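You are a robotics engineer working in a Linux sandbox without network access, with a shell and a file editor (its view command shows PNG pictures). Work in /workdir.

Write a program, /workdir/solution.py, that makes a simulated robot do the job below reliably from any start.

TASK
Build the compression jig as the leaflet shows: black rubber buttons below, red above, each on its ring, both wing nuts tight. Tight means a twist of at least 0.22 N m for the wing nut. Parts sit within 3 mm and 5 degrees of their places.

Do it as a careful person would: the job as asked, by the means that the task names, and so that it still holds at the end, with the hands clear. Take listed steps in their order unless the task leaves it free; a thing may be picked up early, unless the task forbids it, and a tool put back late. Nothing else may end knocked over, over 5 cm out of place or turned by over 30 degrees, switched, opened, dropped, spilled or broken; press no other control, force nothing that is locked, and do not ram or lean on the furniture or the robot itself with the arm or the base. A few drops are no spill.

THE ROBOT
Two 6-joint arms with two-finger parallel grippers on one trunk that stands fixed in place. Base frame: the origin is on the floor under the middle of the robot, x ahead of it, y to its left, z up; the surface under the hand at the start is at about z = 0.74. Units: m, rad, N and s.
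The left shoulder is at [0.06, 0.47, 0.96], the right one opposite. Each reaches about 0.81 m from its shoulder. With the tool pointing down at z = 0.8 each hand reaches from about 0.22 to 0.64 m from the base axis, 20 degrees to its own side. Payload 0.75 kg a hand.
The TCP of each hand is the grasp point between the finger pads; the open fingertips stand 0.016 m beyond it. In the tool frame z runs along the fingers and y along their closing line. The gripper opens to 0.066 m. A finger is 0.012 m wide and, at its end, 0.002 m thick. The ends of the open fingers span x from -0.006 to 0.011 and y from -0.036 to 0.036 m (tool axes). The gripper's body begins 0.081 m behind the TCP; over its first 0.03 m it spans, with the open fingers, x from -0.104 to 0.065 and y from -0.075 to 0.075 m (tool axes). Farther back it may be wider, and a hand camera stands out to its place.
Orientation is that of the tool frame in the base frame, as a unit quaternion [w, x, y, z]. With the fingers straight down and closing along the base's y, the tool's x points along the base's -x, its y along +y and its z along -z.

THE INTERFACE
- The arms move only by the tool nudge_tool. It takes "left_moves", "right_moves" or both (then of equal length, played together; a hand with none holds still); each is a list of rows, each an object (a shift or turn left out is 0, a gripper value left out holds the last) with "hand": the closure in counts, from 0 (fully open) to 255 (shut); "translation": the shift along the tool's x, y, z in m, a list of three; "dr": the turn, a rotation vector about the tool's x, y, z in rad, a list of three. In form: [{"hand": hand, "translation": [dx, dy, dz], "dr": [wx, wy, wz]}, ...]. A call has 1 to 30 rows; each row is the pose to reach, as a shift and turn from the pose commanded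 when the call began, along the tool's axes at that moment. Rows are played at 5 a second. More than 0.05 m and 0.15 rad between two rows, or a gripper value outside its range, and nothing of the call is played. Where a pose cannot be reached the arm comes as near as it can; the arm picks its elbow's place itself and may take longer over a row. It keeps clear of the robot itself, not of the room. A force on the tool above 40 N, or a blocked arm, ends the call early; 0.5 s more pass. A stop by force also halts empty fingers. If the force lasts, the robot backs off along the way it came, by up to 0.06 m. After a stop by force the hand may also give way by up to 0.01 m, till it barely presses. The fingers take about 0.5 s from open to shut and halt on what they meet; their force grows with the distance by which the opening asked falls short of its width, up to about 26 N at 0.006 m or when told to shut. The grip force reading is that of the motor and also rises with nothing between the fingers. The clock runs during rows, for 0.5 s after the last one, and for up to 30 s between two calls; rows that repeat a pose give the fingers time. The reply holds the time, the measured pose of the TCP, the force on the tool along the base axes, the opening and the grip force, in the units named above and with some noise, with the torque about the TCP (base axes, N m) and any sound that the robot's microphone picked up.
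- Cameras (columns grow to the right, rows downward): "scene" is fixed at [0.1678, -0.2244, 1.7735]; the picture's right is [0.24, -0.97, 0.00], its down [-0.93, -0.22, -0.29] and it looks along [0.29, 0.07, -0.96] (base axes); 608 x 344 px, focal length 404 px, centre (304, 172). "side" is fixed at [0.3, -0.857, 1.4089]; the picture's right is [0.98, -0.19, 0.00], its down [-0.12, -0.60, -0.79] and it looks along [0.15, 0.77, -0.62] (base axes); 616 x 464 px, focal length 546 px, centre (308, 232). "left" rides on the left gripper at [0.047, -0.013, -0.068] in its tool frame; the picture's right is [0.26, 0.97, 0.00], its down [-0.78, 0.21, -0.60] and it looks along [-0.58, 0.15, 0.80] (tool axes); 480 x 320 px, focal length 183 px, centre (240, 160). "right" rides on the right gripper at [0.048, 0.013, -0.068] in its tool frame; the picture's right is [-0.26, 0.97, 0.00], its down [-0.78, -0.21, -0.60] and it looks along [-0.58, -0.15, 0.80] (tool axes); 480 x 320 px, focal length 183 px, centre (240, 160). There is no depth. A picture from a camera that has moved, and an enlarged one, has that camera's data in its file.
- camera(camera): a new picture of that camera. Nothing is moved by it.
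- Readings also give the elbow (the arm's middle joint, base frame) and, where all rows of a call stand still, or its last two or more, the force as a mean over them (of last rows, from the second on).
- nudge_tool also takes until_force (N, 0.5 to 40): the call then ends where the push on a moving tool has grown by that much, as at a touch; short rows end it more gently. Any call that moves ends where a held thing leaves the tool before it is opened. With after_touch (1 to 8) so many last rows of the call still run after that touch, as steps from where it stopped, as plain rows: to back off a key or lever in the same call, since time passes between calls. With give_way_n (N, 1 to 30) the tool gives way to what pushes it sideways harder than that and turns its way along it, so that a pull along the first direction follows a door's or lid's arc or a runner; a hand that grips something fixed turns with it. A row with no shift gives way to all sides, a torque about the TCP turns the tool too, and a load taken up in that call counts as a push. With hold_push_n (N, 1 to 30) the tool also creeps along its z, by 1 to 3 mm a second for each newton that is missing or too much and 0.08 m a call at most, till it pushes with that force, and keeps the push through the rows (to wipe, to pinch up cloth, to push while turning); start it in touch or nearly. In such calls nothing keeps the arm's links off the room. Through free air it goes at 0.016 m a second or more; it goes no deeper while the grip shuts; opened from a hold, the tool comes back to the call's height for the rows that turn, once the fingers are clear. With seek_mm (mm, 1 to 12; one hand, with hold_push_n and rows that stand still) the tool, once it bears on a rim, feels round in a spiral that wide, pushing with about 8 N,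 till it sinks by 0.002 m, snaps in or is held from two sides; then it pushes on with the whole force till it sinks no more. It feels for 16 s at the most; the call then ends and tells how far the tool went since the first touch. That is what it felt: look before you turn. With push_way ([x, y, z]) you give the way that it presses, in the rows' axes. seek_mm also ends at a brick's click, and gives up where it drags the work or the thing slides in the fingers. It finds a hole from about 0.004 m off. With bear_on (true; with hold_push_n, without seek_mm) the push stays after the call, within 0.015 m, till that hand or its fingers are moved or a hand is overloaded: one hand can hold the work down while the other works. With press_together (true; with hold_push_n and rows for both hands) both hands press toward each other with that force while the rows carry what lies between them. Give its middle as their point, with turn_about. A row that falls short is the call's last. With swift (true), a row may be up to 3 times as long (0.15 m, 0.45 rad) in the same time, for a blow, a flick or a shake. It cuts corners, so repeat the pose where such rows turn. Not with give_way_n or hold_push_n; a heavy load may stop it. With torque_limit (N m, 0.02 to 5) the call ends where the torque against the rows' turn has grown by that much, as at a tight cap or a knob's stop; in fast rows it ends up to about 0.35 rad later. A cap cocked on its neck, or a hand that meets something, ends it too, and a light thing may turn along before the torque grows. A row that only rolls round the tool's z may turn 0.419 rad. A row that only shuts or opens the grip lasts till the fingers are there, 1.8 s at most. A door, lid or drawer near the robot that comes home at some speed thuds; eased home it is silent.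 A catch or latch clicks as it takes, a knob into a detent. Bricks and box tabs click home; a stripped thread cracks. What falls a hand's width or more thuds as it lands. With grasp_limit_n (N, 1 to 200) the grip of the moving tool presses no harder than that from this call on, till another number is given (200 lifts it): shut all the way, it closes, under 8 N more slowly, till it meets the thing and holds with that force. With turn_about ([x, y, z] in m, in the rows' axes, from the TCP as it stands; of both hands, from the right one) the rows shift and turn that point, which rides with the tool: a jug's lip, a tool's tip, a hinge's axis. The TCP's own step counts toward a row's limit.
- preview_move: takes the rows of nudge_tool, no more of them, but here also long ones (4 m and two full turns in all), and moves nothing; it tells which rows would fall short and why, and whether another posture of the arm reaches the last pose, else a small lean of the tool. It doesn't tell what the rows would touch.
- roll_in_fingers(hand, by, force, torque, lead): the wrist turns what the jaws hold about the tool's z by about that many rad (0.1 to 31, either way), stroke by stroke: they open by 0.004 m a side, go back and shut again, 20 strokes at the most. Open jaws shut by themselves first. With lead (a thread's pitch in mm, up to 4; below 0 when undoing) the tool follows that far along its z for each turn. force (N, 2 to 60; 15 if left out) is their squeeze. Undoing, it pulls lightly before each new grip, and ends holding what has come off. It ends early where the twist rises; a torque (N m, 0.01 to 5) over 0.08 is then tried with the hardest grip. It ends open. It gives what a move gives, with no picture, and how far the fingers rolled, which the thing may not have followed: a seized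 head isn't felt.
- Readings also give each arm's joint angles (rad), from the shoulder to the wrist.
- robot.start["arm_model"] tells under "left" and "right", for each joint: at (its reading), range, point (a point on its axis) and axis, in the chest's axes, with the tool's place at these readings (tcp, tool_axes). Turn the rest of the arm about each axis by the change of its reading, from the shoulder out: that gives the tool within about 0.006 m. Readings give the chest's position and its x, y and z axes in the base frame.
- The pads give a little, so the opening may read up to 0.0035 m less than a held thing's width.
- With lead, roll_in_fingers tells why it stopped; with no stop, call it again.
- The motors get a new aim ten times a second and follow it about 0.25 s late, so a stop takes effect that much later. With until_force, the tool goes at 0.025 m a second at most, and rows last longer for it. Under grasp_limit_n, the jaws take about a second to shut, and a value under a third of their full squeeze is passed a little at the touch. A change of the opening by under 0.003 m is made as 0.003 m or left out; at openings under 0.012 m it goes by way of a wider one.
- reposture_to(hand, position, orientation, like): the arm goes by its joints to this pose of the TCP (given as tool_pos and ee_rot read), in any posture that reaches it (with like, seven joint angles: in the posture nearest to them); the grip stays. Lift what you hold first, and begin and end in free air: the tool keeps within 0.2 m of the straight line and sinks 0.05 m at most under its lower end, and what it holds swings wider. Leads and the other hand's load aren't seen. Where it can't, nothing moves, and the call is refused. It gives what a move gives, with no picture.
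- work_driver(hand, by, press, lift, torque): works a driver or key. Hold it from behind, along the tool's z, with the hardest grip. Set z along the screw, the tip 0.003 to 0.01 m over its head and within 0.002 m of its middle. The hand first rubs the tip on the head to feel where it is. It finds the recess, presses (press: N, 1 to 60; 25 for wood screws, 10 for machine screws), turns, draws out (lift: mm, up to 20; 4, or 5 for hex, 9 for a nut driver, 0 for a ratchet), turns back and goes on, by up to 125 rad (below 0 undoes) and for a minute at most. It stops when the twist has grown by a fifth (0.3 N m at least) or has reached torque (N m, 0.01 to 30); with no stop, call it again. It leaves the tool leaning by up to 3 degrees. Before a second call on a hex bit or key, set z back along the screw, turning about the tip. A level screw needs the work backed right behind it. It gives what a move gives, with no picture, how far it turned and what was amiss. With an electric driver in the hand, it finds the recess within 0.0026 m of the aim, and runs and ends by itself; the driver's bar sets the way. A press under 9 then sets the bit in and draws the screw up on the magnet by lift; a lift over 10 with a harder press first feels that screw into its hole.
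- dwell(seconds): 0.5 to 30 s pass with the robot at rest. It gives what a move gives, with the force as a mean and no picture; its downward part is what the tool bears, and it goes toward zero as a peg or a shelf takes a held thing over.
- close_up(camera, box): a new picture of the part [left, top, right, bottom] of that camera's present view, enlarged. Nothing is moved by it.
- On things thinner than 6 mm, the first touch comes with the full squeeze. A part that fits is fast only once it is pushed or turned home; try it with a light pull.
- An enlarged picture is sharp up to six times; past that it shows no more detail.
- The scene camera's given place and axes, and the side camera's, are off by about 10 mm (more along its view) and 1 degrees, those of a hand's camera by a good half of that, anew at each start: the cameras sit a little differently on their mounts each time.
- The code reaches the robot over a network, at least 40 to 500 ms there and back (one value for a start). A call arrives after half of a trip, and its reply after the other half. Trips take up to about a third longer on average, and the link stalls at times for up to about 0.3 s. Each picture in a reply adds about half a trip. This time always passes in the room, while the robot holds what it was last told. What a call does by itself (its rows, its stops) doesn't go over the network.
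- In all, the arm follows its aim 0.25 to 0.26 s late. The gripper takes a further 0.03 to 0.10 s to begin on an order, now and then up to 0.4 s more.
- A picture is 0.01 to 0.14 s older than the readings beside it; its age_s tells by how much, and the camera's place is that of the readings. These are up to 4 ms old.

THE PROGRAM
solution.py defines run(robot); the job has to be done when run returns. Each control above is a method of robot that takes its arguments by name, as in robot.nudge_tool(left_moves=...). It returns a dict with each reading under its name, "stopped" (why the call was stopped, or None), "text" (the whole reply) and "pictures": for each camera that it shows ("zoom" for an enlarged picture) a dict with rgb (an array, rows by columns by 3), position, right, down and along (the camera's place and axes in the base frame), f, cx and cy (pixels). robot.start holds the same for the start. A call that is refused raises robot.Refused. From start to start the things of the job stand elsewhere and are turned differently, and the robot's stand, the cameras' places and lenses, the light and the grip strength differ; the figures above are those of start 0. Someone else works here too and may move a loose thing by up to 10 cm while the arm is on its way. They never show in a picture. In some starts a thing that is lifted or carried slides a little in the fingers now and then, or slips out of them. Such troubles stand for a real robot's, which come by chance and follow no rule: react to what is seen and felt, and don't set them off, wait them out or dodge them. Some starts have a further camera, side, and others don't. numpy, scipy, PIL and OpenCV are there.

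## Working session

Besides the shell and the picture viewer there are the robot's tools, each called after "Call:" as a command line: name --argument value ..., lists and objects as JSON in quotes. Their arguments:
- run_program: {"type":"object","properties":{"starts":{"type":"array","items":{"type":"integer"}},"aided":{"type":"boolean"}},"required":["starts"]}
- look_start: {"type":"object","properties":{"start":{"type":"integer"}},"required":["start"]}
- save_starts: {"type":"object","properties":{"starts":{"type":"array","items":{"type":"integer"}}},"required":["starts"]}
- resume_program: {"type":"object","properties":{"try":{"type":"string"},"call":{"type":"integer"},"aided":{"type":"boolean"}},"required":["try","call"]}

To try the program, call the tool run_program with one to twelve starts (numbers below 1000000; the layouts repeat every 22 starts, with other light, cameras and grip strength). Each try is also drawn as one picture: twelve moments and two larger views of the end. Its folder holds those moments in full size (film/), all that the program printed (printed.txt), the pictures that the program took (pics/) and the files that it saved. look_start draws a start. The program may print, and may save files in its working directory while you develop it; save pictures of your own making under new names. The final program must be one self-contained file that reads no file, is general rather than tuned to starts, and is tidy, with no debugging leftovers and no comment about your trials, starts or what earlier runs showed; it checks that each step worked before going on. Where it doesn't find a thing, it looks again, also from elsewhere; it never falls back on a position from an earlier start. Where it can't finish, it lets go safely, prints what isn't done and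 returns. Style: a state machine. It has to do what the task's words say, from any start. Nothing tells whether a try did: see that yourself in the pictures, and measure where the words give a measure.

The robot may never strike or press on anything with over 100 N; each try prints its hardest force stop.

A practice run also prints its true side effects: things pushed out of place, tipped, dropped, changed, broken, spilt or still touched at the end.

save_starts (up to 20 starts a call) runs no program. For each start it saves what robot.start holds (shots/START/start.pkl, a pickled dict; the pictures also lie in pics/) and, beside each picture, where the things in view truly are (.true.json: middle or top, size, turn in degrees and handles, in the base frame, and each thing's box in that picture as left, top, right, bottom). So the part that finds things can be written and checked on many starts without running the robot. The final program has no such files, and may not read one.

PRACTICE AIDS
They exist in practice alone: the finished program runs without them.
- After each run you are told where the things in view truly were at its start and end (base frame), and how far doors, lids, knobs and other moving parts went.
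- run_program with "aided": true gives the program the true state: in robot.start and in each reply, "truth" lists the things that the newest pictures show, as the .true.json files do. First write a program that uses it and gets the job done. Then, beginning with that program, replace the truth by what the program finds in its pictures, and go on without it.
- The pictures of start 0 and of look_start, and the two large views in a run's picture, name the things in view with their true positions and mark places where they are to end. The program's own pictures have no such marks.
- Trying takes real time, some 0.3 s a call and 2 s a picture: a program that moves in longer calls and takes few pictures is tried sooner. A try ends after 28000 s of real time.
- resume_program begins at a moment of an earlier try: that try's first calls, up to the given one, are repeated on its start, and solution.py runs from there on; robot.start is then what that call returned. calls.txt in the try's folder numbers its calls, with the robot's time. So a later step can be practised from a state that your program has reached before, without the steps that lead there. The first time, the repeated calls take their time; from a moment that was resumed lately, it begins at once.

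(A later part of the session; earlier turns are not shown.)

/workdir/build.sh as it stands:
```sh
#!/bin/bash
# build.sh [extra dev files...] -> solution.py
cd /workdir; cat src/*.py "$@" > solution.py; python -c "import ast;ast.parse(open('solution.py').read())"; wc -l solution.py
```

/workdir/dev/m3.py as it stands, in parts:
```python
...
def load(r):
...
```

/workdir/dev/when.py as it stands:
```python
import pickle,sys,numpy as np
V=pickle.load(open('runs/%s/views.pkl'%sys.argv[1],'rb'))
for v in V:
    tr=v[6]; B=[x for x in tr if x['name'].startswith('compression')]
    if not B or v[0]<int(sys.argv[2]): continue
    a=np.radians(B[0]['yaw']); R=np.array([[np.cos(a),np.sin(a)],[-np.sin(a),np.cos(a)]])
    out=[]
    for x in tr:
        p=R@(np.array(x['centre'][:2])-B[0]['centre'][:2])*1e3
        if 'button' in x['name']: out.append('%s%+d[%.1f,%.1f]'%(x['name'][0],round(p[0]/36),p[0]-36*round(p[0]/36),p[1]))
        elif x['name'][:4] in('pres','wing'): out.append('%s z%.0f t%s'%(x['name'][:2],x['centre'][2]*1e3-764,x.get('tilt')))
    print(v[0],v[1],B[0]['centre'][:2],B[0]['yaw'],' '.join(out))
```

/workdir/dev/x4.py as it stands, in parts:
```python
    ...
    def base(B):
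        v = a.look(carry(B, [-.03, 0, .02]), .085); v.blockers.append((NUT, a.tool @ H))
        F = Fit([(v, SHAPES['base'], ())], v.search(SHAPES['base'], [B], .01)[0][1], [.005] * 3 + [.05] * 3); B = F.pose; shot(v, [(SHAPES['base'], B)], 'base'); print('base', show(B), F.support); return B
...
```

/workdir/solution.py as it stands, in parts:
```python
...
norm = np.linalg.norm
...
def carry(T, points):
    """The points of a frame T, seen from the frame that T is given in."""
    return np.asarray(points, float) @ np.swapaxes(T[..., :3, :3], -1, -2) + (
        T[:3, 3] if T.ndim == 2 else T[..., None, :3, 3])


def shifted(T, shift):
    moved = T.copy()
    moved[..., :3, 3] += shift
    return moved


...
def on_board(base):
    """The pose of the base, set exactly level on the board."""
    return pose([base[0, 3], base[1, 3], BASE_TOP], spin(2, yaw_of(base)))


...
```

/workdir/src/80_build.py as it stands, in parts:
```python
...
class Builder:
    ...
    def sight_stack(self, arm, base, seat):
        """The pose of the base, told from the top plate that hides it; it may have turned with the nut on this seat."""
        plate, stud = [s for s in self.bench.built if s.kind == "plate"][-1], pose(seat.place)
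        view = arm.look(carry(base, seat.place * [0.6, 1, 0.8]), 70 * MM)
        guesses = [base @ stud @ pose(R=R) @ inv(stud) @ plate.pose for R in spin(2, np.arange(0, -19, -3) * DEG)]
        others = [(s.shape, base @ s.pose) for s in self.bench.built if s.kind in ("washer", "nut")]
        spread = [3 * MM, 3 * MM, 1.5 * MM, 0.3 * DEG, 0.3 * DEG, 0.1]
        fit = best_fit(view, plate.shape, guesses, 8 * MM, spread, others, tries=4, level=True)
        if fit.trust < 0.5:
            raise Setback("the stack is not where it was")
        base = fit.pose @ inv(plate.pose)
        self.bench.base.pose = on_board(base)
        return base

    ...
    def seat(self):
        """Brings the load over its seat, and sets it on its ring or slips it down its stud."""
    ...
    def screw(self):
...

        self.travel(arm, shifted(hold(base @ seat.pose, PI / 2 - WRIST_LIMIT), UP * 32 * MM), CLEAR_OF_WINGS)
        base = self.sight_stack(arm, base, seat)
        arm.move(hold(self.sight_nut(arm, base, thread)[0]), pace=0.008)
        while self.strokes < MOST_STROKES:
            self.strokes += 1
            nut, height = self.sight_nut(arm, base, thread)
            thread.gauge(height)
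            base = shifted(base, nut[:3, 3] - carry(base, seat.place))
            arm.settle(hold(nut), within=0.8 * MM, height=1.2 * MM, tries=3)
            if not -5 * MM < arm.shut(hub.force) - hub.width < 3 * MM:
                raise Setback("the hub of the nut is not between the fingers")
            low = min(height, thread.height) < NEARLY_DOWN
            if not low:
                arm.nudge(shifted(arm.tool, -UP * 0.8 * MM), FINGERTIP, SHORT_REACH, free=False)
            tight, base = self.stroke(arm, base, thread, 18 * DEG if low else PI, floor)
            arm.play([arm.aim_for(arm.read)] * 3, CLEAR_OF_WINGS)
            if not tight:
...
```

View /workdir/pics/m.png

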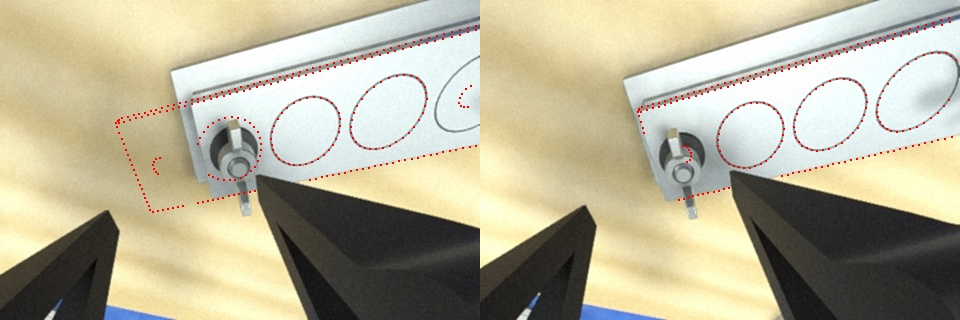

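```bash
cd /workdir && python dev/when.py 052_start397 670 | awk '{print $1,$2,$3,$4,$5}' | awk 'NR%3==1' | head -14; cat > dev/slide.py <<'E'
import pickle,glob,numpy as np
for run in sorted(glob.glob('runs/052_*')):
    P=[]
    for v in pickle.load(open(run+'/views.pkl','rb')):
        B=[x for x in v[6] if x['name'].startswith('compression')]
        if v[1]=='stack_plate' and B: P.append((*(np.array(B[0]['centre'][:2])*1e3),B[0]['yaw']))
    P=np.array(P); print(run[5:],[(round(float(np.hypot(*d[:2]))),int(d[2])) for d in np.diff(P,axis=0)[:4]])
E
python dev/slide.py
```

```text
670 seated_nut [0.414, -0.053] -55.0
676 nut_nut [0.414, -0.053] -55.0
695 nut_nut [0.411, -0.049] -56.0
708 nut_nut [0.411, -0.049] -56.0
730 nut_nut [0.404, -0.038] -57.0
744 nut_nut [0.404, -0.037] -57.0
766 nut_nut [0.403, -0.037] -57.0
780 nut_nut [0.401, -0.033] -57.0
800 nut_nut [0.401, -0.032] -57.0
816 nut_nut [0.401, -0.032] -57.0
831 nut_nut [0.401, -0.032] -57.0
845 nut_nut [0.401, -0.032] -57.0
860 nut_nut [0.401, -0.032] -57.0
874 nut_nut [0.4, -0.033] -57.0
052_start226 [(0, 0), (2, -1), (1, 0), (1, 0)]
052_start234 [(1, 1), (1, -1), (0, 0), (1, 0)]
052_start235 [(2, -1), (6, -5), (0, 0), (0, 0)]
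052_start324 [(1, -1), (2, 1), (1, 0), (1, -1)]
052_start396 [(1, 0), (1, -1), (3, 1), (0, 0)]
052_start397 [(25, -2), (0, 0), (4, -1), (4, -1)]
052_start398 [(4, -2), (1, -1), (0, 0), (0, 0)]
052_start400 [(4, -4), (3, -2), (1, 0), (0, 0)]
052_start403 [(0, -1), (1, -2), (0, 0), (1, 0)]
052_start406 [(3, -2), (6, -4), (0, 0), (0, -1)]
052_start416 [(1, -1), (1, -1), (0, 0), (0, 0)]
052_start417 [(6, -4), (4, 2), (0, 0), (1, 0)]
```

```bash
cd /workdir && python - <<'E'
p='src/80_build.py'; s=open(p).read()
old='''            base = shifted(base, nut[:3, 3] - carry(base, seat.place))
'''
assert s.count(old)==1
s=s.replace(old,old+'''            self.bench.base.pose = on_board(base)
''')
open(p,'w').write(s)
E
./build.sh && cp solution.py clean_v3.py && rm -rf src_v3 && cp -r src src_v3 && diff clean_v2.py solution.py; python - <<'E'
import ast,re,builtins
s=open('/workdir/solution.py').read(); t=ast.parse(s); ns={}; exec(compile(s,'s','exec'),ns)
names=[n.id for n in ast.walk(t) if isinstance(n,ast.Name) and isinstance(n.ctx,ast.Load)]
stored={n.id for n in ast.walk(t) if isinstance(n,ast.Name) and isinstance(n.ctx,ast.Store)}|{a.arg for a in ast.walk(t) if isinstance(a,ast.arg)}|{n.name for n in ast.walk(t) if isinstance(n,(ast.FunctionDef,ast.ClassDef,ast.ExceptHandler))}
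print('undefined',{n for n in names if n not in ns and n not in stored and not hasattr(builtins,n)})
print('unused',[k for k in ns if not k.startswith('__') and k not in names and k!='run'])
print('longest',max(map(len,s.split('\n'))),'flags',re.findall(r'truth|open\(|pickle|imwrite|imread|trial',s))
E
```

```text
2471 solution.py
823a824
> GLARE = np.log(248 + 25)
865c866
<     """By how much a fit is marked down as the picture lacks the part's colour at this pose."""
---
>     """By how much a fit is marked down as the picture lacks the part's colour at this pose; brass may glare white."""
872,874c873,876
<     hues = -np.diff(sample(view.log, pixels))
<     low, high = HUES.get(kind, GREY_HUES)
<     return 0.35 * max(1 - 2 * np.mean(((low < hues) & (hues < high)).all(1)), 0)
---
>     colours, (low, high) = sample(view.log, pixels), HUES.get(kind, GREY_HUES)
>     hues, glaring = -np.diff(colours), (colours[:, 0] > GLARE) & (kind == "spacer")
>     likeness = np.maximum(((low < hues) & (hues < high)).all(1), 0.35 * glaring)
>     return 0.35 * max(1 - 2 * likeness.mean(), 0)
1875c1877,1878
< THREAD_START, NEARLY_DOWN, NUT_TOUCH, NUT_SEAT = 53 * MM, 47.2 * MM, 45.55 * MM, 45 * MM
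---
> THREAD_START, NEARLY_DOWN, CLEAR_OF_WASHER, NUT_SEAT = 53 * MM, 47.2 * MM, 46.5 * MM, 45 * MM
> HEAD_START = 0.35 * MM
1878d1880
< UP_THE_STUD, DOWN_THE_STUD, TIGHT = range(3)
1887c1889
<         self.seat, self.angle, self.stage, self.gauged = seat, yaw_of(nut), UP_THE_STUD, []
---
>         self.seat, self.angle, self.tight, self.gauged = seat, yaw_of(nut), False, []
1892c1894,1895
<         return np.median(self.gauged[-9:]) + self.LEAD * self.angle
---
>         recent = self.gauged[-16:]
>         return np.clip(recent, *np.quantile(recent, [0.2, 0.8])).mean() + self.LEAD * self.angle
2146c2149
<             return self.screw if any(thread.stage != TIGHT for thread in self.threads.values()) else self.finish
---
>             return self.finish if all(thread.tight for thread in self.threads.values()) else self.screw
2329c2332
<         """Turns a nut by half turns: the first one down to its washer, the second one tight, then the first one tight.
---
>         """Turns the higher nut by half turns, till it is tight or a little ahead of the other one.
2331,2332c2334,2335
<         Squeezed buttons creep while a hand works on the jig, the more so between plates that are not level.
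<         In this order the plates stay level and the squeeze comes only with the last two strokes.
---
>         Buttons creep out from between plates that close unevenly, so the nuts take turns over the last stretch.
>         The nut is gauged at both ends of a stroke: seen from opposite sides, the errors cancel.
2334,2335c2337,2338
<         thread = min(self.threads.values(), key=lambda thread: thread.stage)
<         floor = NUT_TOUCH if all(other.stage == UP_THE_STUD for other in self.threads.values()) else -np.inf
---
>         thread, other = sorted(self.threads.values(), key=lambda thread: (thread.tight, -thread.height))
>         floor = -np.inf if other.tight else min(other.height - HEAD_START, CLEAR_OF_WASHER)
2354a2358
>             self.bench.base.pose = on_board(base)
2363c2367,2369
<             if tight or thread.turn_to(floor) < 3 * DEG:
---
>             if not tight:
>                 thread.gauge(self.sight_nut(arm, base, thread)[1])
>             if tight or thread.turn_to(floor) < 35 * DEG:
2367c2373
<                 thread.stage = TIGHT if tight else DOWN_THE_STUD
---
>                 thread.tight = tight
2455c2461
<         tight = sum(thread.stage == TIGHT for thread in self.threads.values())
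---
>         tight = sum(thread.tight for thread in self.threads.values())
undefined set()
unused []
longest 120 flags []
```

Call:
run_program --starts '[514,515,516,517,518,519,520,521,522,523,524,525]'

```text
start 514: the program ran to its end; ended at 1869 s after 1149 calls; force stops 0; side effects: none; picture: runs/053_start514/film.png
truly, at the start (base frame, m): compression jig base middle [0.36, -0.242, 0.79], turned 100.0 degrees; brass spacer middle [0.357, 0.076, 0.757], turned 52.0 degrees; brass spacer middle [0.388, 0.243, 0.757], turned -10.0 degrees; black rubber button middle [0.446, -0.221, 0.758], turned -139.0 degrees; black rubber button middle [0.662, -0.159, 0.754], turned 13.0 degrees; black rubber button middle [0.445, -0.448, 0.754], turned 172.0 degrees; pressure plate middle [0.515, 0.14, 0.766], turned -90.0 degrees; brass spacer middle [0.444, 0.239, 0.757], turned 42.0 degrees; brass spacer middle [0.353, 0.151, 0.757], turned 8.0 degrees; red rubber button middle [0.394, -0.085, 0.758], turned -34.0 degrees; red rubber button middle [0.409, -0.376, 0.758], turned 36.0 degrees; red rubber button middle [0.539, -0.087, 0.758], turned 93.0 degrees; pressure plate middle [0.6, 0.14, 0.766], turned -90.0 degrees; thick washer middle [0.58, -0.25, 0.762], turned -90.0 degrees; thick washer middle [0.58, -0.31, 0.762], turned -90.0 degrees; wing nut middle [0.568, -0.147, 0.76], turned 127.0 degrees
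truly, at the end (base frame, m): compression jig base middle [0.381, -0.064, 0.79], turned 92.0 degrees; brass spacer middle [0.383, -0.134, 0.769], turned 69.0 degrees; brass spacer middle [0.379, 0.006, 0.789], turned -22.0 degrees; black rubber button middle [0.382, -0.1, 0.77], turned -77.0 degrees; black rubber button middle [0.379, -0.028, 0.77], turned -93.0 degrees; black rubber button middle [0.381, -0.065, 0.77], turned -41.0 degrees; pressure plate middle [0.381, -0.063, 0.78], turned -88.0 degrees; brass spacer middle [0.378, 0.007, 0.769], turned 30.0 degrees; brass spacer middle [0.383, -0.133, 0.789], turned -125.0 degrees; red rubber button middle [0.38, -0.064, 0.79], turned -27.0 degrees; red rubber button middle [0.382, -0.1, 0.79], turned 128.0 degrees; red rubber button middle [0.379, -0.028, 0.79], turned 110.0 degrees; pressure plate middle [0.38, -0.063, 0.801], turned -88.0 degrees; thick washer middle [0.379, 0.007, 0.807], turned -71.0 degrees; thick washer middle [0.382, -0.134, 0.806], turned -67.0 degrees; wing nut middle [0.378, 0.006, 0.819], turned -53.0 degrees
setback in fetch: the red is not there
setback in seat: the nut has swung round in the fingers
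the jig is built and both wing nuts are tight

start 515: the program ran to its end; ended at 1712 s after 1131 calls; force stops 0; side effects: none; picture: runs/053_start515/film.png
truly, at the start (base frame, m): compression jig base middle [0.555, -0.154, 0.79], turned 178.0 degrees; brass spacer middle [0.663, 0.153, 0.751], turned -92.0 degrees; brass spacer middle [0.409, 0.118, 0.757], turned -7.0 degrees; black rubber button middle [0.493, -0.244, 0.758], turned -21.0 degrees; black rubber button middle [0.608, -0.052, 0.758], turned -124.0 degrees; black rubber button middle [0.613, -0.433, 0.758], turned 175.0 degrees; pressure plate middle [0.515, 0.14, 0.766], turned -90.0 degrees; brass spacer middle [0.365, 0.218, 0.757], turned 112.0 degrees; brass spacer middle [0.437, 0.25, 0.757], turned -90.0 degrees; red rubber button middle [0.381, -0.116, 0.758], turned -119.0 degrees; red rubber button middle [0.516, -0.319, 0.758], turned 26.0 degrees; red rubber button middle [0.635, -0.337, 0.758], turned -56.0 degrees; pressure plate middle [0.6, 0.14, 0.766], turned -90.0 degrees; thick washer middle [0.58, -0.25, 0.762], turned -90.0 degrees; thick washer middle [0.58, -0.31, 0.762], turned -90.0 degrees; wing nut middle [0.359, -0.196, 0.76], turned 19.0 degrees
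truly, at the end (base frame, m): compression jig base middle [0.418, -0.044, 0.79], turned 134.0 degrees; brass spacer middle [0.369, 0.006, 0.789], turned -37.0 degrees; brass spacer middle [0.369, 0.006, 0.769], turned -7.0 degrees; black rubber button middle [0.443, -0.07, 0.77], turned -37.0 degrees; black rubber button middle [0.392, -0.018, 0.77], turned -140.0 degrees; black rubber button middle [0.417, -0.045, 0.77], turned -170.0 degrees; pressure plate middle [0.417, -0.044, 0.8], turned 134.0 degrees; brass spacer middle [0.466, -0.094, 0.789], turned -159.0 degrees; brass spacer middle [0.467, -0.095, 0.769], turned 119.0 degrees; red rubber button middle [0.418, -0.044, 0.79], turned -144.0 degrees; red rubber button middle [0.442, -0.07, 0.79], turned 25.0 degrees; red rubber button middle [0.392, -0.017, 0.79], turned -57.0 degrees; pressure plate middle [0.418, -0.044, 0.78], turned -46.0 degrees; thick washer middle [0.369, 0.006, 0.806], turned -76.0 degrees; thick washer middle [0.465, -0.095, 0.806], turned -69.0 degrees; wing nut middle [0.369, 0.006, 0.818], turned -92.0 degrees
setback in fetch: the black is not there
setback in fetch: the left arm was stopped: stopped in row 7 (left hand): the held thing left the tool; the commanded pose is now the measured one
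setback in seat: the nut does not go onto the stud
the jig is built and both wing nuts are tight

start 516: the program ran to its end; ended at 1434 s after 1019 calls; force stops 0; side effects: none; picture: runs/053_start516/film.png
truly, at the start (base frame, m): compression jig base middle [0.542, -0.051, 0.79], turned -15.0 degrees; brass spacer middle [0.49, 0.254, 0.757], turned -16.0 degrees; brass spacer middle [0.359, 0.116, 0.757], turned 118.0 degrees; black rubber button middle [0.393, -0.143, 0.758], turned -107.0 degrees; black rubber button middle [0.642, -0.21, 0.758], turned 5.0 degrees; black rubber button middle [0.457, -0.434, 0.758], turned -113.0 degrees; pressure plate middle [0.515, 0.14, 0.766], turned -90.0 degrees; brass spacer middle [0.408, 0.175, 0.757], turned -66.0 degrees; brass spacer middle [0.373, 0.22, 0.757], turned -44.0 degrees; red rubber button middle [0.454, -0.249, 0.758], turned -126.0 degrees; red rubber button middle [0.669, -0.321, 0.755], turned 87.0 degrees; red rubber button middle [0.343, -0.171, 0.758], turned 11.0 degrees; pressure plate middle [0.6, 0.14, 0.766], turned -90.0 degrees; thick washer middle [0.58, -0.25, 0.762], turned -90.0 degrees; thick washer middle [0.58, -0.31, 0.762], turned -90.0 degrees; wing nut middle [0.368, -0.236, 0.76], turned -101.0 degrees
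truly, at the end (base frame, m): compression jig base middle [0.375, -0.06, 0.79], turned -21.0 degrees; brass spacer middle [0.441, -0.084, 0.789], turned -30.0 degrees; brass spacer middle [0.44, -0.085, 0.769], turned 102.0 degrees; black rubber button middle [0.376, -0.06, 0.77], turned -117.0 degrees; black rubber button middle [0.341, -0.048, 0.77], turned -35.0 degrees; black rubber button middle [0.409, -0.073, 0.77], turned -91.0 degrees; pressure plate middle [0.375, -0.059, 0.78], turned -21.0 degrees; brass spacer middle [0.31, -0.036, 0.789], turned -76.0 degrees; brass spacer middle [0.31, -0.036, 0.769], turned -83.0 degrees; red rubber button middle [0.409, -0.073, 0.79], turned -120.0 degrees; red rubber button middle [0.341, -0.047, 0.79], turned -179.0 degrees; red rubber button middle [0.376, -0.06, 0.79], turned 1.0 degrees; pressure plate middle [0.375, -0.059, 0.8], turned -20.0 degrees; thick washer middle [0.31, -0.035, 0.806], turned -49.0 degrees; thick washer middle [0.44, -0.085, 0.806], turned -63.0 degrees; wing nut middle [0.441, -0.085, 0.818], turned -63.0 degrees
setback in screw: the nut is not to be seen on its stud
the jig is built and both wing nuts are tight

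start 517: the program ran to its end; ended at 1738 s after 1130 calls; force stops 0; side effects: none; picture: runs/053_start517/film.png
truly, at the start (base frame, m): compression jig base middle [0.499, -0.081, 0.79], turned 147.0 degrees; brass spacer middle [0.591, 0.043, 0.757], turned -115.0 degrees; brass spacer middle [0.397, 0.188, 0.757], turned 93.0 degrees; black rubber button middle [0.348, -0.119, 0.758], turned 63.0 degrees; black rubber button middle [0.598, -0.212, 0.758], turned 97.0 degrees; black rubber button middle [0.352, -0.358, 0.758], turned 57.0 degrees; pressure plate middle [0.465, 0.19, 0.766], turned -90.0 degrees; brass spacer middle [0.332, 0.158, 0.757], turned -19.0 degrees; brass spacer middle [0.345, 0.203, 0.757], turned 60.0 degrees; red rubber button middle [0.372, -0.056, 0.758], turned -91.0 degrees; red rubber button middle [0.309, 0.004, 0.758], turned -4.0 degrees; red rubber button middle [0.344, -0.216, 0.758], turned 66.0 degrees; pressure plate middle [0.55, 0.19, 0.766], turned -90.0 degrees; thick washer middle [0.53, -0.2, 0.762], turned -90.0 degrees; thick washer middle [0.53, -0.26, 0.762], turned -90.0 degrees; wing nut middle [0.613, -0.341, 0.75], turned -146.0 degrees
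truly, at the end (base frame, m): compression jig base middle [0.397, -0.069, 0.79], turned 143.0 degrees; brass spacer middle [0.454, -0.111, 0.769], turned -140.0 degrees; brass spacer middle [0.453, -0.111, 0.789], turned 175.0 degrees; black rubber button middle [0.397, -0.069, 0.77], turned 38.0 degrees; black rubber button middle [0.368, -0.047, 0.77], turned 57.0 degrees; black rubber button middle [0.427, -0.091, 0.77], turned 47.0 degrees; pressure plate middle [0.397, -0.068, 0.78], turned 143.0 degrees; brass spacer middle [0.342, -0.028, 0.789], turned -19.0 degrees; brass spacer middle [0.342, -0.028, 0.769], turned 57.0 degrees; red rubber button middle [0.368, -0.047, 0.79], turned -147.0 degrees; red rubber button middle [0.398, -0.068, 0.79], turned -16.0 degrees; red rubber button middle [0.425, -0.091, 0.79], turned 55.0 degrees; pressure plate middle [0.398, -0.07, 0.8], turned -37.0 degrees; thick washer middle [0.453, -0.111, 0.806], turned -79.0 degrees; thick washer middle [0.341, -0.028, 0.806], turned -84.0 degrees; wing nut middle [0.342, -0.027, 0.818], turned 156.0 degrees
setback in fetch: the right arm was stopped: stopped in row 8 (right hand): the held thing left the tool; the commanded pose is now the measured one
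setback in seat: the nut does not go onto the stud
the jig is built and both wing nuts are tight

start 518: the program ran to its end; ended at 2108 s after 1299 calls; force stops 0; side effects: none; picture: runs/053_start518/film.png
truly, at the start (base frame, m): compression jig base middle [0.633, -0.074, 0.79], turned 83.0 degrees; brass spacer middle [0.361, 0.097, 0.757], turned 112.0 degrees; brass spacer middle [0.45, 0.231, 0.757], turned 113.0 degrees; black rubber button middle [0.387, -0.066, 0.758], turned -87.0 degrees; black rubber button middle [0.352, -0.269, 0.758], turned -137.0 degrees; black rubber button middle [0.597, -0.377, 0.758], turned 146.0 degrees; pressure plate middle [0.515, 0.19, 0.766], turned -90.0 degrees; brass spacer middle [0.386, 0.21, 0.757], turned -175.0 degrees; brass spacer middle [0.388, 0.142, 0.757], turned 80.0 degrees; red rubber button middle [0.45, -0.024, 0.758], turned -173.0 degrees; red rubber button middle [0.402, -0.405, 0.755], turned -4.0 degrees; red rubber button middle [0.522, -0.172, 0.758], turned 28.0 degrees; pressure plate middle [0.6, 0.19, 0.766], turned -90.0 degrees; thick washer middle [0.58, -0.2, 0.762], turned -90.0 degrees; thick washer middle [0.58, -0.26, 0.762], turned -90.0 degrees; wing nut middle [0.358, -0.129, 0.76], turned 64.0 degrees
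truly, at the end (base frame, m): compression jig base middle [0.369, -0.072, 0.79], turned -31.0 degrees; brass spacer middle [0.429, -0.108, 0.769], turned 88.0 degrees; brass spacer middle [0.309, -0.036, 0.769], turned 57.0 degrees; black rubber button middle [0.338, -0.053, 0.77], turned -143.0 degrees; black rubber button middle [0.369, -0.072, 0.77], turned -154.0 degrees; black rubber button middle [0.399, -0.091, 0.77], turned 120.0 degrees; pressure plate middle [0.37, -0.071, 0.8], turned 149.0 degrees; brass spacer middle [0.429, -0.109, 0.789], turned 159.0 degrees; brass spacer middle [0.309, -0.036, 0.789], turned 91.0 degrees; red rubber button middle [0.37, -0.072, 0.79], turned 161.0 degrees; red rubber button middle [0.399, -0.096, 0.79], turned -51.0 degrees; red rubber button middle [0.338, -0.053, 0.79], turned -1.0 degrees; pressure plate middle [0.369, -0.071, 0.78], turned -31.0 degrees; thick washer middle [0.429, -0.108, 0.806], turned -111.0 degrees; thick washer middle [0.31, -0.035, 0.806], turned -64.0 degrees; wing nut middle [0.309, -0.035, 0.818], turned -133.0 degrees
setback in drag: the base is not where it was
setback in fetch: the black is not there
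setback in seat: the right arm was stopped: stopped in row 8 (right hand): the held thing left the tool; the commanded pose is now the measured one
setback in fetch: the fingers have missed the nut
setback in screw: the nut is not to be seen on its stud
the jig is built and both wing nuts are tight

start 519: the program ran to its end; ended at 1524 s after 1031 calls; force stops 0; side effects: none; picture: runs/053_start519/film.png
truly, at the start (base frame, m): compression jig base middle [0.556, -0.066, 0.79], turned -177.0 degrees; brass spacer middle [0.357, -0.038, 0.757], turned -6.0 degrees; brass spacer middle [0.451, 0.148, 0.757], turned -45.0 degrees; black rubber button middle [0.409, -0.075, 0.758], turned 5.0 degrees; black rubber button middle [0.405, -0.414, 0.758], turned 112.0 degrees; black rubber button middle [0.632, -0.362, 0.758], turned 144.0 degrees; pressure plate middle [0.515, 0.14, 0.766], turned -90.0 degrees; brass spacer middle [0.35, 0.161, 0.757], turned 135.0 degrees; brass spacer middle [0.387, 0.228, 0.757], turned 12.0 degrees; red rubber button middle [0.447, -0.184, 0.758], turned -5.0 degrees; red rubber button middle [0.444, -0.362, 0.758], turned 68.0 degrees; red rubber button middle [0.38, -0.361, 0.758], turned 148.0 degrees; pressure plate middle [0.6, 0.14, 0.766], turned -90.0 degrees; thick washer middle [0.58, -0.25, 0.762], turned -90.0 degrees; thick washer middle [0.58, -0.31, 0.762], turned -90.0 degrees; wing nut middle [0.579, -0.202, 0.76], turned -81.0 degrees
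truly, at the end (base frame, m): compression jig base middle [0.371, -0.056, 0.79], turned 164.0 degrees; brass spacer middle [0.303, -0.035, 0.769], turned -16.0 degrees; brass spacer middle [0.437, -0.075, 0.789], turned -120.0 degrees; black rubber button middle [0.371, -0.055, 0.77], turned -20.0 degrees; black rubber button middle [0.337, -0.046, 0.77], turned 161.0 degrees; black rubber button middle [0.405, -0.065, 0.77], turned 134.0 degrees; pressure plate middle [0.371, -0.056, 0.78], turned -17.0 degrees; brass spacer middle [0.438, -0.075, 0.769], turned 127.0 degrees; brass spacer middle [0.303, -0.035, 0.789], turned 2.0 degrees; red rubber button middle [0.37, -0.055, 0.79], turned -10.0 degrees; red rubber button middle [0.336, -0.046, 0.79], turned 102.0 degrees; red rubber button middle [0.405, -0.065, 0.79], turned 137.0 degrees; pressure plate middle [0.371, -0.056, 0.8], turned -17.0 degrees; thick washer middle [0.438, -0.075, 0.806], turned -93.0 degrees; thick washer middle [0.304, -0.035, 0.806], turned -47.0 degrees; wing nut middle [0.438, -0.075, 0.818], turned 50.0 degrees
setback in fetch: the fingers do not get down to the spacer
setback in fetch: the fingers do not get down to the spacer
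the jig is built and both wing nuts are tight

start 520: the program ran to its end; ended at 2041 s after 1240 calls; force stops 0; side effects: none; picture: runs/053_start520/film.png
truly, at the start (base frame, m): compression jig base middle [0.515, -0.09, 0.79], turned -90.0 degrees; brass spacer middle [0.36, 0.06, 0.757], turned -26.0 degrees; brass spacer middle [0.45, 0.213, 0.757], turned 81.0 degrees; black rubber button middle [0.45, -0.087, 0.758], turned -73.0 degrees; black rubber button middle [0.61, -0.011, 0.758], turned 122.0 degrees; black rubber button middle [0.396, -0.333, 0.758], turned 25.0 degrees; pressure plate middle [0.515, 0.14, 0.766], turned -90.0 degrees; brass spacer middle [0.386, 0.22, 0.757], turned -7.0 degrees; brass spacer middle [0.394, 0.124, 0.757], turned 116.0 degrees; red rubber button middle [0.394, -0.184, 0.758], turned -166.0 degrees; red rubber button middle [0.436, -0.385, 0.758], turned 160.0 degrees; red rubber button middle [0.341, -0.324, 0.758], turned 131.0 degrees; pressure plate middle [0.6, 0.14, 0.766], turned -90.0 degrees; thick washer middle [0.58, -0.25, 0.762], turned -90.0 degrees; thick washer middle [0.58, -0.31, 0.762], turned -90.0 degrees; wing nut middle [0.536, -0.316, 0.76], turned 117.0 degrees
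truly, at the end (base frame, m): compression jig base middle [0.4, -0.068, 0.79], turned -58.0 degrees; brass spacer middle [0.437, -0.127, 0.769], turned -168.0 degrees; brass spacer middle [0.362, -0.009, 0.769], turned 44.0 degrees; black rubber button middle [0.4, -0.067, 0.77], turned -111.0 degrees; black rubber button middle [0.381, -0.037, 0.77], turned 175.0 degrees; black rubber button middle [0.418, -0.098, 0.77], turned 19.0 degrees; pressure plate middle [0.4, -0.068, 0.78], turned -58.0 degrees; brass spacer middle [0.362, -0.009, 0.789], turned -33.0 degrees; brass spacer middle [0.437, -0.127, 0.789], turned 106.0 degrees; red rubber button middle [0.399, -0.066, 0.79], turned 157.0 degrees; red rubber button middle [0.418, -0.097, 0.79], turned 154.0 degrees; red rubber button middle [0.38, -0.036, 0.79], turned 94.0 degrees; pressure plate middle [0.399, -0.068, 0.801], turned -57.0 degrees; thick washer middle [0.362, -0.009, 0.806], turned -83.0 degrees; thick washer middle [0.436, -0.127, 0.807], turned -74.0 degrees; wing nut middle [0.437, -0.127, 0.819], turned 106.0 degrees
the jig is built and both wing nuts are tight

start 521: the program ran to its end; ended at 1984 s after 1167 calls; force stops 0; side effects: none; picture: runs/053_start521/film.png
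truly, at the start (base frame, m): compression jig base middle [0.531, -0.178, 0.79], turned -177.0 degrees; brass spacer middle [0.52, -0.076, 0.757], turned -56.0 degrees; brass spacer middle [0.354, 0.125, 0.757], turned -149.0 degrees; black rubber button middle [0.461, -0.046, 0.758], turned 77.0 degrees; black rubber button middle [0.369, -0.424, 0.758], turned 78.0 degrees; black rubber button middle [0.342, -0.364, 0.758], turned 23.0 degrees; pressure plate middle [0.515, 0.14, 0.766], turned -90.0 degrees; brass spacer middle [0.387, 0.226, 0.757], turned 127.0 degrees; brass spacer middle [0.445, 0.12, 0.757], turned -97.0 degrees; red rubber button middle [0.445, -0.106, 0.758], turned -26.0 degrees; red rubber button middle [0.343, -0.298, 0.758], turned 24.0 degrees; red rubber button middle [0.662, -0.323, 0.754], turned -17.0 degrees; pressure plate middle [0.6, 0.14, 0.766], turned -90.0 degrees; thick washer middle [0.58, -0.25, 0.762], turned -90.0 degrees; thick washer middle [0.58, -0.31, 0.762], turned -90.0 degrees; wing nut middle [0.48, -0.38, 0.76], turned -145.0 degrees
truly, at the end (base frame, m): compression jig base middle [0.367, -0.077, 0.79], turned 142.0 degrees; brass spacer middle [0.421, -0.121, 0.769], turned -81.0 degrees; brass spacer middle [0.312, -0.034, 0.789], turned -160.0 degrees; black rubber button middle [0.394, -0.099, 0.77], turned 23.0 degrees; black rubber button middle [0.338, -0.055, 0.77], turned 157.0 degrees; black rubber button middle [0.366, -0.077, 0.77], turned -33.0 degrees; pressure plate middle [0.367, -0.076, 0.78], turned -38.0 degrees; brass spacer middle [0.312, -0.034, 0.769], turned 86.0 degrees; brass spacer middle [0.422, -0.12, 0.789], turned -127.0 degrees; red rubber button middle [0.338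, -0.055, 0.79], turned -7.0 degrees; red rubber button middle [0.367, -0.077, 0.79], turned 12.0 degrees; red rubber button middle [0.395, -0.1, 0.79], turned 111.0 degrees; pressure plate middle [0.367, -0.077, 0.8], turned -38.0 degrees; thick washer middle [0.422, -0.121, 0.806], turned -95.0 degrees; thick washer middle [0.312, -0.034, 0.806], turned -50.0 degrees; wing nut middle [0.311, -0.034, 0.818], turned -138.0 degrees
setback in fetch: the fingers have missed the nut
setback in fetch: the fingers have missed the nut
setback in fetch: the fingers have missed the nut
setback in seat: the nut does not go onto the stud
setback in seat: the nut has swung round in the fingers
setback in screw: the stack is not where it was
the jig is built and both wing nuts are tight

start 522: the program ran to its end; ended at 1980 s after 1188 calls; force stops 0; side effects: none; picture: runs/053_start522/film.png
truly, at the start (base frame, m): compression jig base middle [0.347, -0.045, 0.79], turned -80.0 degrees; brass spacer middle [0.577, -0.038, 0.757], turned -128.0 degrees; brass spacer middle [0.382, 0.206, 0.757], turned -67.0 degrees; black rubber button middle [0.393, -0.257, 0.758], turned 135.0 degrees; black rubber button middle [0.665, -0.402, 0.753], turned 63.0 degrees; black rubber button middle [0.371, -0.182, 0.758], turned 57.0 degrees; pressure plate middle [0.515, 0.14, 0.766], turned -90.0 degrees; brass spacer middle [0.378, 0.16, 0.757], turned 98.0 degrees; brass spacer middle [0.429, 0.161, 0.757], turned 92.0 degrees; red rubber button middle [0.43, -0.162, 0.758], turned 176.0 degrees; red rubber button middle [0.649, -0.157, 0.758], turned -153.0 degrees; red rubber button middle [0.663, -0.345, 0.753], turned -141.0 degrees; pressure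 plate middle [0.6, 0.14, 0.766], turned -90.0 degrees; thick washer middle [0.58, -0.25, 0.762], turned -90.0 degrees; thick washer middle [0.58, -0.31, 0.762], turned -90.0 degrees; wing nut middle [0.579, -0.173, 0.76], turned 51.0 degrees
truly, at the end (base frame, m): compression jig base middle [0.373, -0.046, 0.79], turned -74.0 degrees; brass spacer middle [0.392, -0.114, 0.769], turned -119.0 degrees; brass spacer middle [0.354, 0.02, 0.769], turned -89.0 degrees; black rubber button middle [0.382, -0.082, 0.77], turned -143.0 degrees; black rubber button middle [0.363, -0.011, 0.77], turned 140.0 degrees; black rubber button middle [0.372, -0.047, 0.77], turned 65.0 degrees; pressure plate middle [0.373, -0.046, 0.78], turned -74.0 degrees; brass spacer middle [0.353, 0.021, 0.789], turned 94.0 degrees; brass spacer middle [0.393, -0.113, 0.789], turned 135.0 degrees; red rubber button middle [0.383, -0.081, 0.79], turned 168.0 degrees; red rubber button middle [0.373, -0.048, 0.79], turned -100.0 degrees; red rubber button middle [0.363, -0.012, 0.79], turned -64.0 degrees; pressure plate middle [0.373, -0.047, 0.8], turned -73.0 degrees; thick washer middle [0.353, 0.021, 0.806], turned -91.0 degrees; thick washer middle [0.393, -0.114, 0.807], turned -59.0 degrees; wing nut middle [0.354, 0.021, 0.818], turned -34.0 degrees
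setback in seat: the right arm was stopped: stopped in row 9 (right hand): the held thing left the tool; the commanded pose is now the measured one
setback in fetch: the spacer is not there
setback in seat: the nut has swung round in the fingers
setback in seat: the nut has swung round in the fingers
setback in fetch: the right arm was stopped: stopped in row 8 (right hand): the held thing left the tool; the commanded pose is now the measured one
setback in set_down: the right arm was stopped: stopped in row 6 (right hand): the held thing left the tool; the commanded pose is now the measured one
the jig is built and both wing nuts are tight

start 523: the program ran to its end; ended at 1574 s after 1119 calls; force stops 0; side effects: none; picture: runs/053_start523/film.png
truly, at the start (base frame, m): compression jig base middle [0.563, -0.04, 0.79], turned 179.0 degrees; brass spacer middle [0.44, 0.01, 0.757], turned 127.0 degrees; brass spacer middle [0.432, 0.193, 0.757], turned 3.0 degrees; black rubber button middle [0.403, -0.17, 0.758], turned 106.0 degrees; black rubber button middle [0.356, -0.25, 0.758], turned 11.0 degrees; black rubber button middle [0.535, -0.322, 0.758], turned -14.0 degrees; pressure plate middle [0.515, 0.14, 0.766], turned -90.0 degrees; brass spacer middle [0.363, 0.21, 0.757], turned 8.0 degrees; brass spacer middle [0.42, 0.245, 0.757], turned -71.0 degrees; red rubber button middle [0.387, -0.088, 0.758], turned -106.0 degrees; red rubber button middle [0.351, -0.174, 0.758], turned -70.0 degrees; red rubber button middle [0.651, -0.374, 0.758], turned 138.0 degrees; pressure plate middle [0.6, 0.14, 0.766], turned -90.0 degrees; thick washer middle [0.58, -0.25, 0.762], turned -90.0 degrees; thick washer middle [0.58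, -0.31, 0.762], turned -90.0 degrees; wing nut middle [0.623, -0.241, 0.76], turned 90.0 degrees
truly, at the end (base frame, m): compression jig base middle [0.375, -0.077, 0.79], turned 162.0 degrees; brass spacer middle [0.442, -0.097, 0.769], turned 92.0 degrees; brass spacer middle [0.442, -0.098, 0.789], turned -9.0 degrees; black rubber button middle [0.341, -0.067, 0.77], turned 74.0 degrees; black rubber button middle [0.41, -0.088, 0.77], turned -21.0 degrees; black rubber button middle [0.376, -0.076, 0.77], turned -31.0 degrees; pressure plate middle [0.375, -0.076, 0.78], turned -18.0 degrees; brass spacer middle [0.309, -0.056, 0.789], turned 6.0 degrees; brass spacer middle [0.308, -0.056, 0.769], turned -115.0 degrees; red rubber button middle [0.375, -0.077, 0.79], turned -123.0 degrees; red rubber button middle [0.341, -0.066, 0.79], turned -86.0 degrees; red rubber button middle [0.409, -0.088, 0.79], turned 136.0 degrees; pressure plate middle [0.376, -0.077, 0.8], turned -17.0 degrees; thick washer middle [0.442, -0.098, 0.806], turned -102.0 degrees; thick washer middle [0.308, -0.056, 0.806], turned -57.0 degrees; wing nut middle [0.308, -0.056, 0.818], turned -91.0 degrees
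the jig is built and both wing nuts are tight

start 524: the program ran to its end; ended at 1444 s after 1031 calls; force stops 0; side effects: none; picture: runs/053_start524/film.png
truly, at the start (base frame, m): compression jig base middle [0.354, -0.116, 0.79], turned -106.0 degrees; brass spacer middle [0.544, 0.318, 0.751], turned 59.0 degrees; brass spacer middle [0.462, 0.295, 0.757], turned 168.0 degrees; black rubber button middle [0.48, -0.029, 0.758], turned 93.0 degrees; black rubber button middle [0.465, -0.263, 0.758], turned 99.0 degrees; black rubber button middle [0.664, -0.219, 0.753], turned -9.0 degrees; pressure plate middle [0.515, 0.19, 0.766], turned -90.0 degrees; brass spacer middle [0.411, 0.179, 0.757], turned -133.0 degrees; brass spacer middle [0.361, 0.197, 0.757], turned -39.0 degrees; red rubber button middle [0.509, -0.168, 0.758], turned -116.0 degrees; red rubber button middle [0.608, -0.374, 0.758], turned 66.0 degrees; red rubber button middle [0.53, -0.29, 0.758], turned 0.0 degrees; pressure plate middle [0.6, 0.19, 0.766], turned -90.0 degrees; thick washer middle [0.58, -0.2, 0.762], turned -90.0 degrees; thick washer middle [0.58, -0.26, 0.762], turned -90.0 degrees; wing nut middle [0.533, -0.369, 0.76], turned 155.0 degrees
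truly, at the end (base frame, m): compression jig base middle [0.372, -0.083, 0.79], turned -75.0 degrees; brass spacer middle [0.389, -0.151, 0.769], turned -97.0 degrees; brass spacer middle [0.389, -0.15, 0.789], turned -126.0 degrees; black rubber button middle [0.372, -0.083, 0.77], turned 110.0 degrees; black rubber button middle [0.381, -0.118, 0.77], turned -169.0 degrees; black rubber button middle [0.363, -0.048, 0.77], turned 67.0 degrees; pressure plate middle [0.372, -0.083, 0.78], turned -75.0 degrees; brass spacer middle [0.354, -0.016, 0.789], turned -130.0 degrees; brass spacer middle [0.353, -0.015, 0.769], turned -36.0 degrees; red rubber button middle [0.371, -0.083, 0.79], turned -114.0 degrees; red rubber button middle [0.381, -0.118, 0.79], turned 173.0 degrees; red rubber button middle [0.363, -0.048, 0.79], turned 16.0 degrees; pressure plate middle [0.371, -0.083, 0.8], turned -76.0 degrees; thick washer middle [0.354, -0.016, 0.806], turned -83.0 degrees; thick washer middle [0.389, -0.151, 0.806], turned -66.0 degrees; wing nut middle [0.389, -0.151, 0.818], turned -75.0 degrees
the jig is built and both wing nuts are tight

start 525: the program ran to its end; ended at 1793 s after 1235 calls; force stops 0; side effects: none; picture: runs/053_start525/film.png
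truly, at the start (base frame, m): compression jig base middle [0.495, -0.1, 0.79], turned -1.0 degrees; brass spacer middle [0.324, -0.061, 0.757], turned 99.0 degrees; brass spacer middle [0.358, 0.056, 0.757], turned -118.0 degrees; black rubber button middle [0.351, -0.297, 0.758], turned -128.0 degrees; black rubber button middle [0.589, -0.487, 0.758], turned -40.0 degrees; black rubber button middle [0.429, -0.481, 0.758], turned -12.0 degrees; pressure plate middle [0.465, 0.09, 0.766], turned -90.0 degrees; brass spacer middle [0.336, 0.176, 0.757], turned -74.0 degrees; brass spacer middle [0.307, 0.046, 0.757], turned 48.0 degrees; red rubber button middle [0.347, -0.14, 0.758], turned -133.0 degrees; red rubber button middle [0.611, -0.409, 0.754], turned 142.0 degrees; red rubber button middle [0.342, -0.353, 0.758], turned 164.0 degrees; pressure plate middle [0.55, 0.09, 0.766], turned -90.0 degrees; thick washer middle [0.53, -0.3, 0.762], turned -90.0 degrees; thick washer middle [0.53, -0.36, 0.762], turned -90.0 degrees; wing nut middle [0.597, -0.193, 0.76], turned 173.0 degrees
truly, at the end (base frame, m): compression jig base middle [0.375, -0.05, 0.79], turned -37.0 degrees; brass spacer middle [0.431, -0.092, 0.769], turned 77.0 degrees; brass spacer middle [0.43, -0.092, 0.789], turned -138.0 degrees; black rubber button middle [0.403, -0.071, 0.77], turned 151.0 degrees; black rubber button middle [0.374, -0.05, 0.77], turned -45.0 degrees; black rubber button middle [0.346, -0.028, 0.77], turned -62.0 degrees; pressure plate middle [0.375, -0.05, 0.78], turned -37.0 degrees; brass spacer middle [0.319, -0.008, 0.789], turned -104.0 degrees; brass spacer middle [0.319, -0.008, 0.769], turned 27.0 degrees; red rubber button middle [0.375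, -0.049, 0.79], turned -169.0 degrees; red rubber button middle [0.346, -0.028, 0.79], turned 171.0 degrees; red rubber button middle [0.404, -0.071, 0.79], turned 159.0 degrees; pressure plate middle [0.375, -0.049, 0.8], turned -37.0 degrees; thick washer middle [0.319, -0.008, 0.806], turned -12.0 degrees; thick washer middle [0.431, -0.092, 0.807], turned -104.0 degrees; wing nut middle [0.431, -0.092, 0.819], turned 17.0 degrees
setback in fetch: the spacer is not there
setback in fetch: the right arm was stopped: stopped in row 8 (right hand): the held thing left the tool; the commanded pose is now the measured one
setback in fetch: the right arm was stopped: stopped in row 5 (right hand): the held thing left the tool; the commanded pose is now the measured one
setback in set_down: the right arm was stopped: stopped in row 7 (right hand): the held thing left the tool; the commanded pose is now the measured one
the jig is built and both wing nuts are tight
```

```bash
cd /workdir && cmp solution.py clean_v3.py && cmp solution.py runs/053_start514/solution.py && echo "same file as ran" && cat > dev/judge053.py <<'E'
import numpy as np
# base x,y,yaw ; black ; red ; plates ; spacers+washers+nuts (mm), copied from the run's true end positions
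D={514:((381,-64,92),[(382,-100),(379,-28),(381,-65)],[(380,-64),(382,-100),(379,-28)],[(381,-63),(380,-63)],[(383,-134),(379,6),(378,7),(383,-133),(379,7),(382,-134),(378,6)]),
515:((418,-44,134),[(443,-70),(392,-18),(417,-45)],[(418,-44),(442,-70),(392,-17)],[(417,-44),(418,-44)],[(369,6),(369,6),(466,-94),(467,-95),(369,6),(465,-95),(369,6)]),
516:((375,-60,-21),[(376,-60),(341,-48),(409,-73)],[(409,-73),(341,-47),(376,-60)],[(375,-59),(375,-59)],[(441,-84),(440,-85),(310,-36),(310,-36),(310,-35),(440,-85),(441,-85)]),
517:((397,-69,143),[(397,-69),(368,-47),(427,-91)],[(368,-47),(398,-68),(425,-91)],[(397,-68),(398,-70)],[(454,-111),(453,-111),(342,-28),(342,-28),(453,-111),(341,-28),(342,-27)]),
518:((369,-72,-31),[(338,-53),(369,-72),(399,-91)],[(370,-72),(399,-96),(338,-53)],[(370,-71),(369,-71)],[(429,-108),(309,-36),(429,-109),(309,-36),(429,-108),(310,-35),(309,-35)]),
519:((371,-56,164),[(371,-55),(337,-46),(405,-65)],[(370,-55),(336,-46),(405,-65)],[(371,-56),(371,-56)],[(303,-35),(437,-75),(438,-75),(303,-35),(438,-75),(304,-35),(438,-75)]),
520:((400,-68,-58),[(400,-67),(381,-37),(418,-98)],[(399,-66),(418,-97),(380,-36)],[(400,-68),(399,-68)],[(437,-127),(362,-9),(362,-9),(437,-127),(362,-9),(436,-127),(437,-127)]),
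521:((367,-77,142),[(394,-99),(338,-55),(366,-77)],[(338,-55),(367,-77),(395,-100)],[(367,-76),(367,-77)],[(421,-121),(312,-34),(312,-34),(422,-120),(422,-121),(312,-34),(311,-34)]),
522:((373,-46,-74),[(382,-82),(363,-11),(372,-47)],[(383,-81),(373,-48),(363,-12)],[(373,-46),(373,-47)],[(392,-114),(354,20),(353,21),(393,-113),(353,21),(393,-114),(354,21)]),
523:((375,-77,162),[(341,-67),(410,-88),(376,-76)],[(375,-77),(341,-66),(409,-88)],[(375,-76),(376,-77)],[(442,-97),(442,-98),(309,-56),(308,-56),(442,-98),(308,-56),(308,-56)]),
524:((372,-83,-75),[(372,-83),(381,-118),(363,-48)],[(371,-83),(381,-118),(363,-48)],[(372,-83),(371,-83)],[(389,-151),(389,-150),(354,-16),(353,-15),(354,-16),(389,-151),(389,-151)]),
525:((375,-50,-37),[(403,-71),(374,-50),(346,-28)],[(375,-49),(346,-28),(404,-71)],[(375,-50),(375,-49)],[(431,-92),(430,-92),(319,-8),(319,-8),(319,-8),(431,-92),(431,-92)])}
for s,(b,bl,rd,pl,st) in D.items():
    a=np.radians(b[2]); u=np.array([np.cos(a),np.sin(a)])
    off=lambda P,xs:[round(float(min(np.linalg.norm(np.array(p)-b[:2]-x*u) for x in xs)),1) for p in P]
    print(s,'black',off(bl,(-36,0,36)),'red',off(rd,(-36,0,36)),'plates',max(off(pl,(0,))),'on studs',max(off(st,(-70,70))))
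E
python dev/judge053.py; grep -c "held thing left" runs/053_*/printed.txt | sed 's/runs.053_start//;s/.printed.txt//' | tr '\n' ' '; echo; cat runs/053_*/printed.txt | sed 's/the \(left\|right\) arm was stopped.*held thing left.*/held thing left/;s/setback in [a-z_]*: //' | sort | uniq -c; grep -n "close_up\|camera" runs/053_start518/calls.txt | wc -l; ls runs/053_start518/pics | grep png | sed 's/_.*//' | sort -n | tr '\n' ' ' | cut -c1-1700
```

```text
same file as ran
514 black [0.3, 0.7, 1.0] red [1.0, 0.3, 0.7] plates 1.4 on studs 1.4
515 black [0.1, 1.0, 1.4] red [0.0, 1.0, 1.5] plates 1.0 on studs 1.7
516 black [1.0, 1.0, 0.4] red [0.4, 0.4, 1.0] plates 1.0 on studs 1.3
517 black [0.0, 0.4, 1.3] red [0.4, 1.4, 0.8] plates 1.4 on studs 1.4
518 black [0.5, 0.0, 1.0] red [1.0, 5.5, 0.5] plates 1.4 on studs 1.4
519 black [1.0, 0.6, 1.1] red [1.4, 0.4, 1.1] plates 0.0 on studs 1.8
520 black [1.0, 0.5, 1.2] red [2.2, 1.9, 1.7] plates 1.0 on studs 1.2
521 black [1.4, 0.7, 1.0] red [0.7, 0.0, 0.9] plates 1.0 on studs 1.5
522 black [1.7, 0.4, 1.4] red [0.4, 2.0, 0.6] plates 1.0 on studs 1.3
523 black [1.1, 0.8, 1.4] red [0.0, 0.3, 0.3] plates 1.0 on studs 1.7
524 black [0.0, 0.4, 0.4] red [1.0, 0.4, 0.4] plates 1.0 on studs 1.3
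525 black [1.0, 1.0, 0.4] red [1.0, 0.4, 0.7] plates 1.0 on studs 0.9
514:0 515:1 516:0 517:1 518:1 519:0 520:0 521:0 522:3 523:0 524:0 525:3 
      9 held thing left
      1 the base is not where it was
      2 the black is not there
      2 the fingers do not get down to the spacer
      4 the fingers have missed the nut
     12 the jig is built and both wing nuts are tight
      3 the nut does not go onto the stud
      4 the nut has swung round in the fingers
      2 the nut is not to be seen on its stud
      1 the red is not there
      2 the spacer is not there
      1 the stack is not where it was
373
000 000 000 000 001 002 009 010 011 012 013 014 015 020 023 025 026 029 031 034 036 039 046 048 051 052 054 057 060 062 065 068 080 083 090 103 106 113 120 122 129 141 146 147 148 149 150 151 152 155 166 168 178 182 195 197 198 201 203 209 210 215 222 224 225 229 236 242 243 245 247 250 251 252 253 254 255 256 258 268 270 271 274 281 288 294 299 300 302 311 314 315 318 323 327 328 329 331 339 341 342 345 348 352 353 354 357 365 367 368 371 374 379 380 381 382 384 392 394 395 398 403 407 408 409 410 412 419 421 422 425 430 434 435 436 437 440 450 453 454 457 462 464 467 472 473 475 484 486 487 489 494 500 501 503 513 515 516 519 527 532 533 536 542 544 545 549 552 556 557 559 567 569 570 573 581 586 590 591 592 594 603 605 612 620 622 623 626 630 634 635 636 637 639 649 651 652 655 661 665 669 670 671 672 675 686 688 689 692 698 700 702 706 707 711 720 726 727 728 729 730 731 732 734 742 744 745 748 751 756 757 759 769 771 772 775 779 784 785 787 795 797 806 816 818 819 821 823 828 829 831 838 841 849 851 861 862 863 864 865 866 867 869 877 879 888 897 899 900 903 908 914 919 920 922 923 925 935 937 948 950 958 960 970 972 981 983 987 988 989 990 991 992 993 995 996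 998 1005 1007 1014 1016 1026 1028 1037 1040 1048 1050 1059 1061 1070 1072 1079 1081 1090 1092 1102 1104 1112 1114 1127 1130 1131 1133 1141 1143 1153 1155 1165 1167 1177 1179 1196 1198 1205 1208 1209 1211 1221 1223 1236 1239 1240 1242 1259 1261 1269 1272 1273 1275 1285 1287 1296 1298 1300 1302 1304 1306 1308 1314 1316 1318 1322 1323 1325 1332 1334 1336 1338 1340 1342 1346 1347 1349 1355 1357 1359 1361 
```

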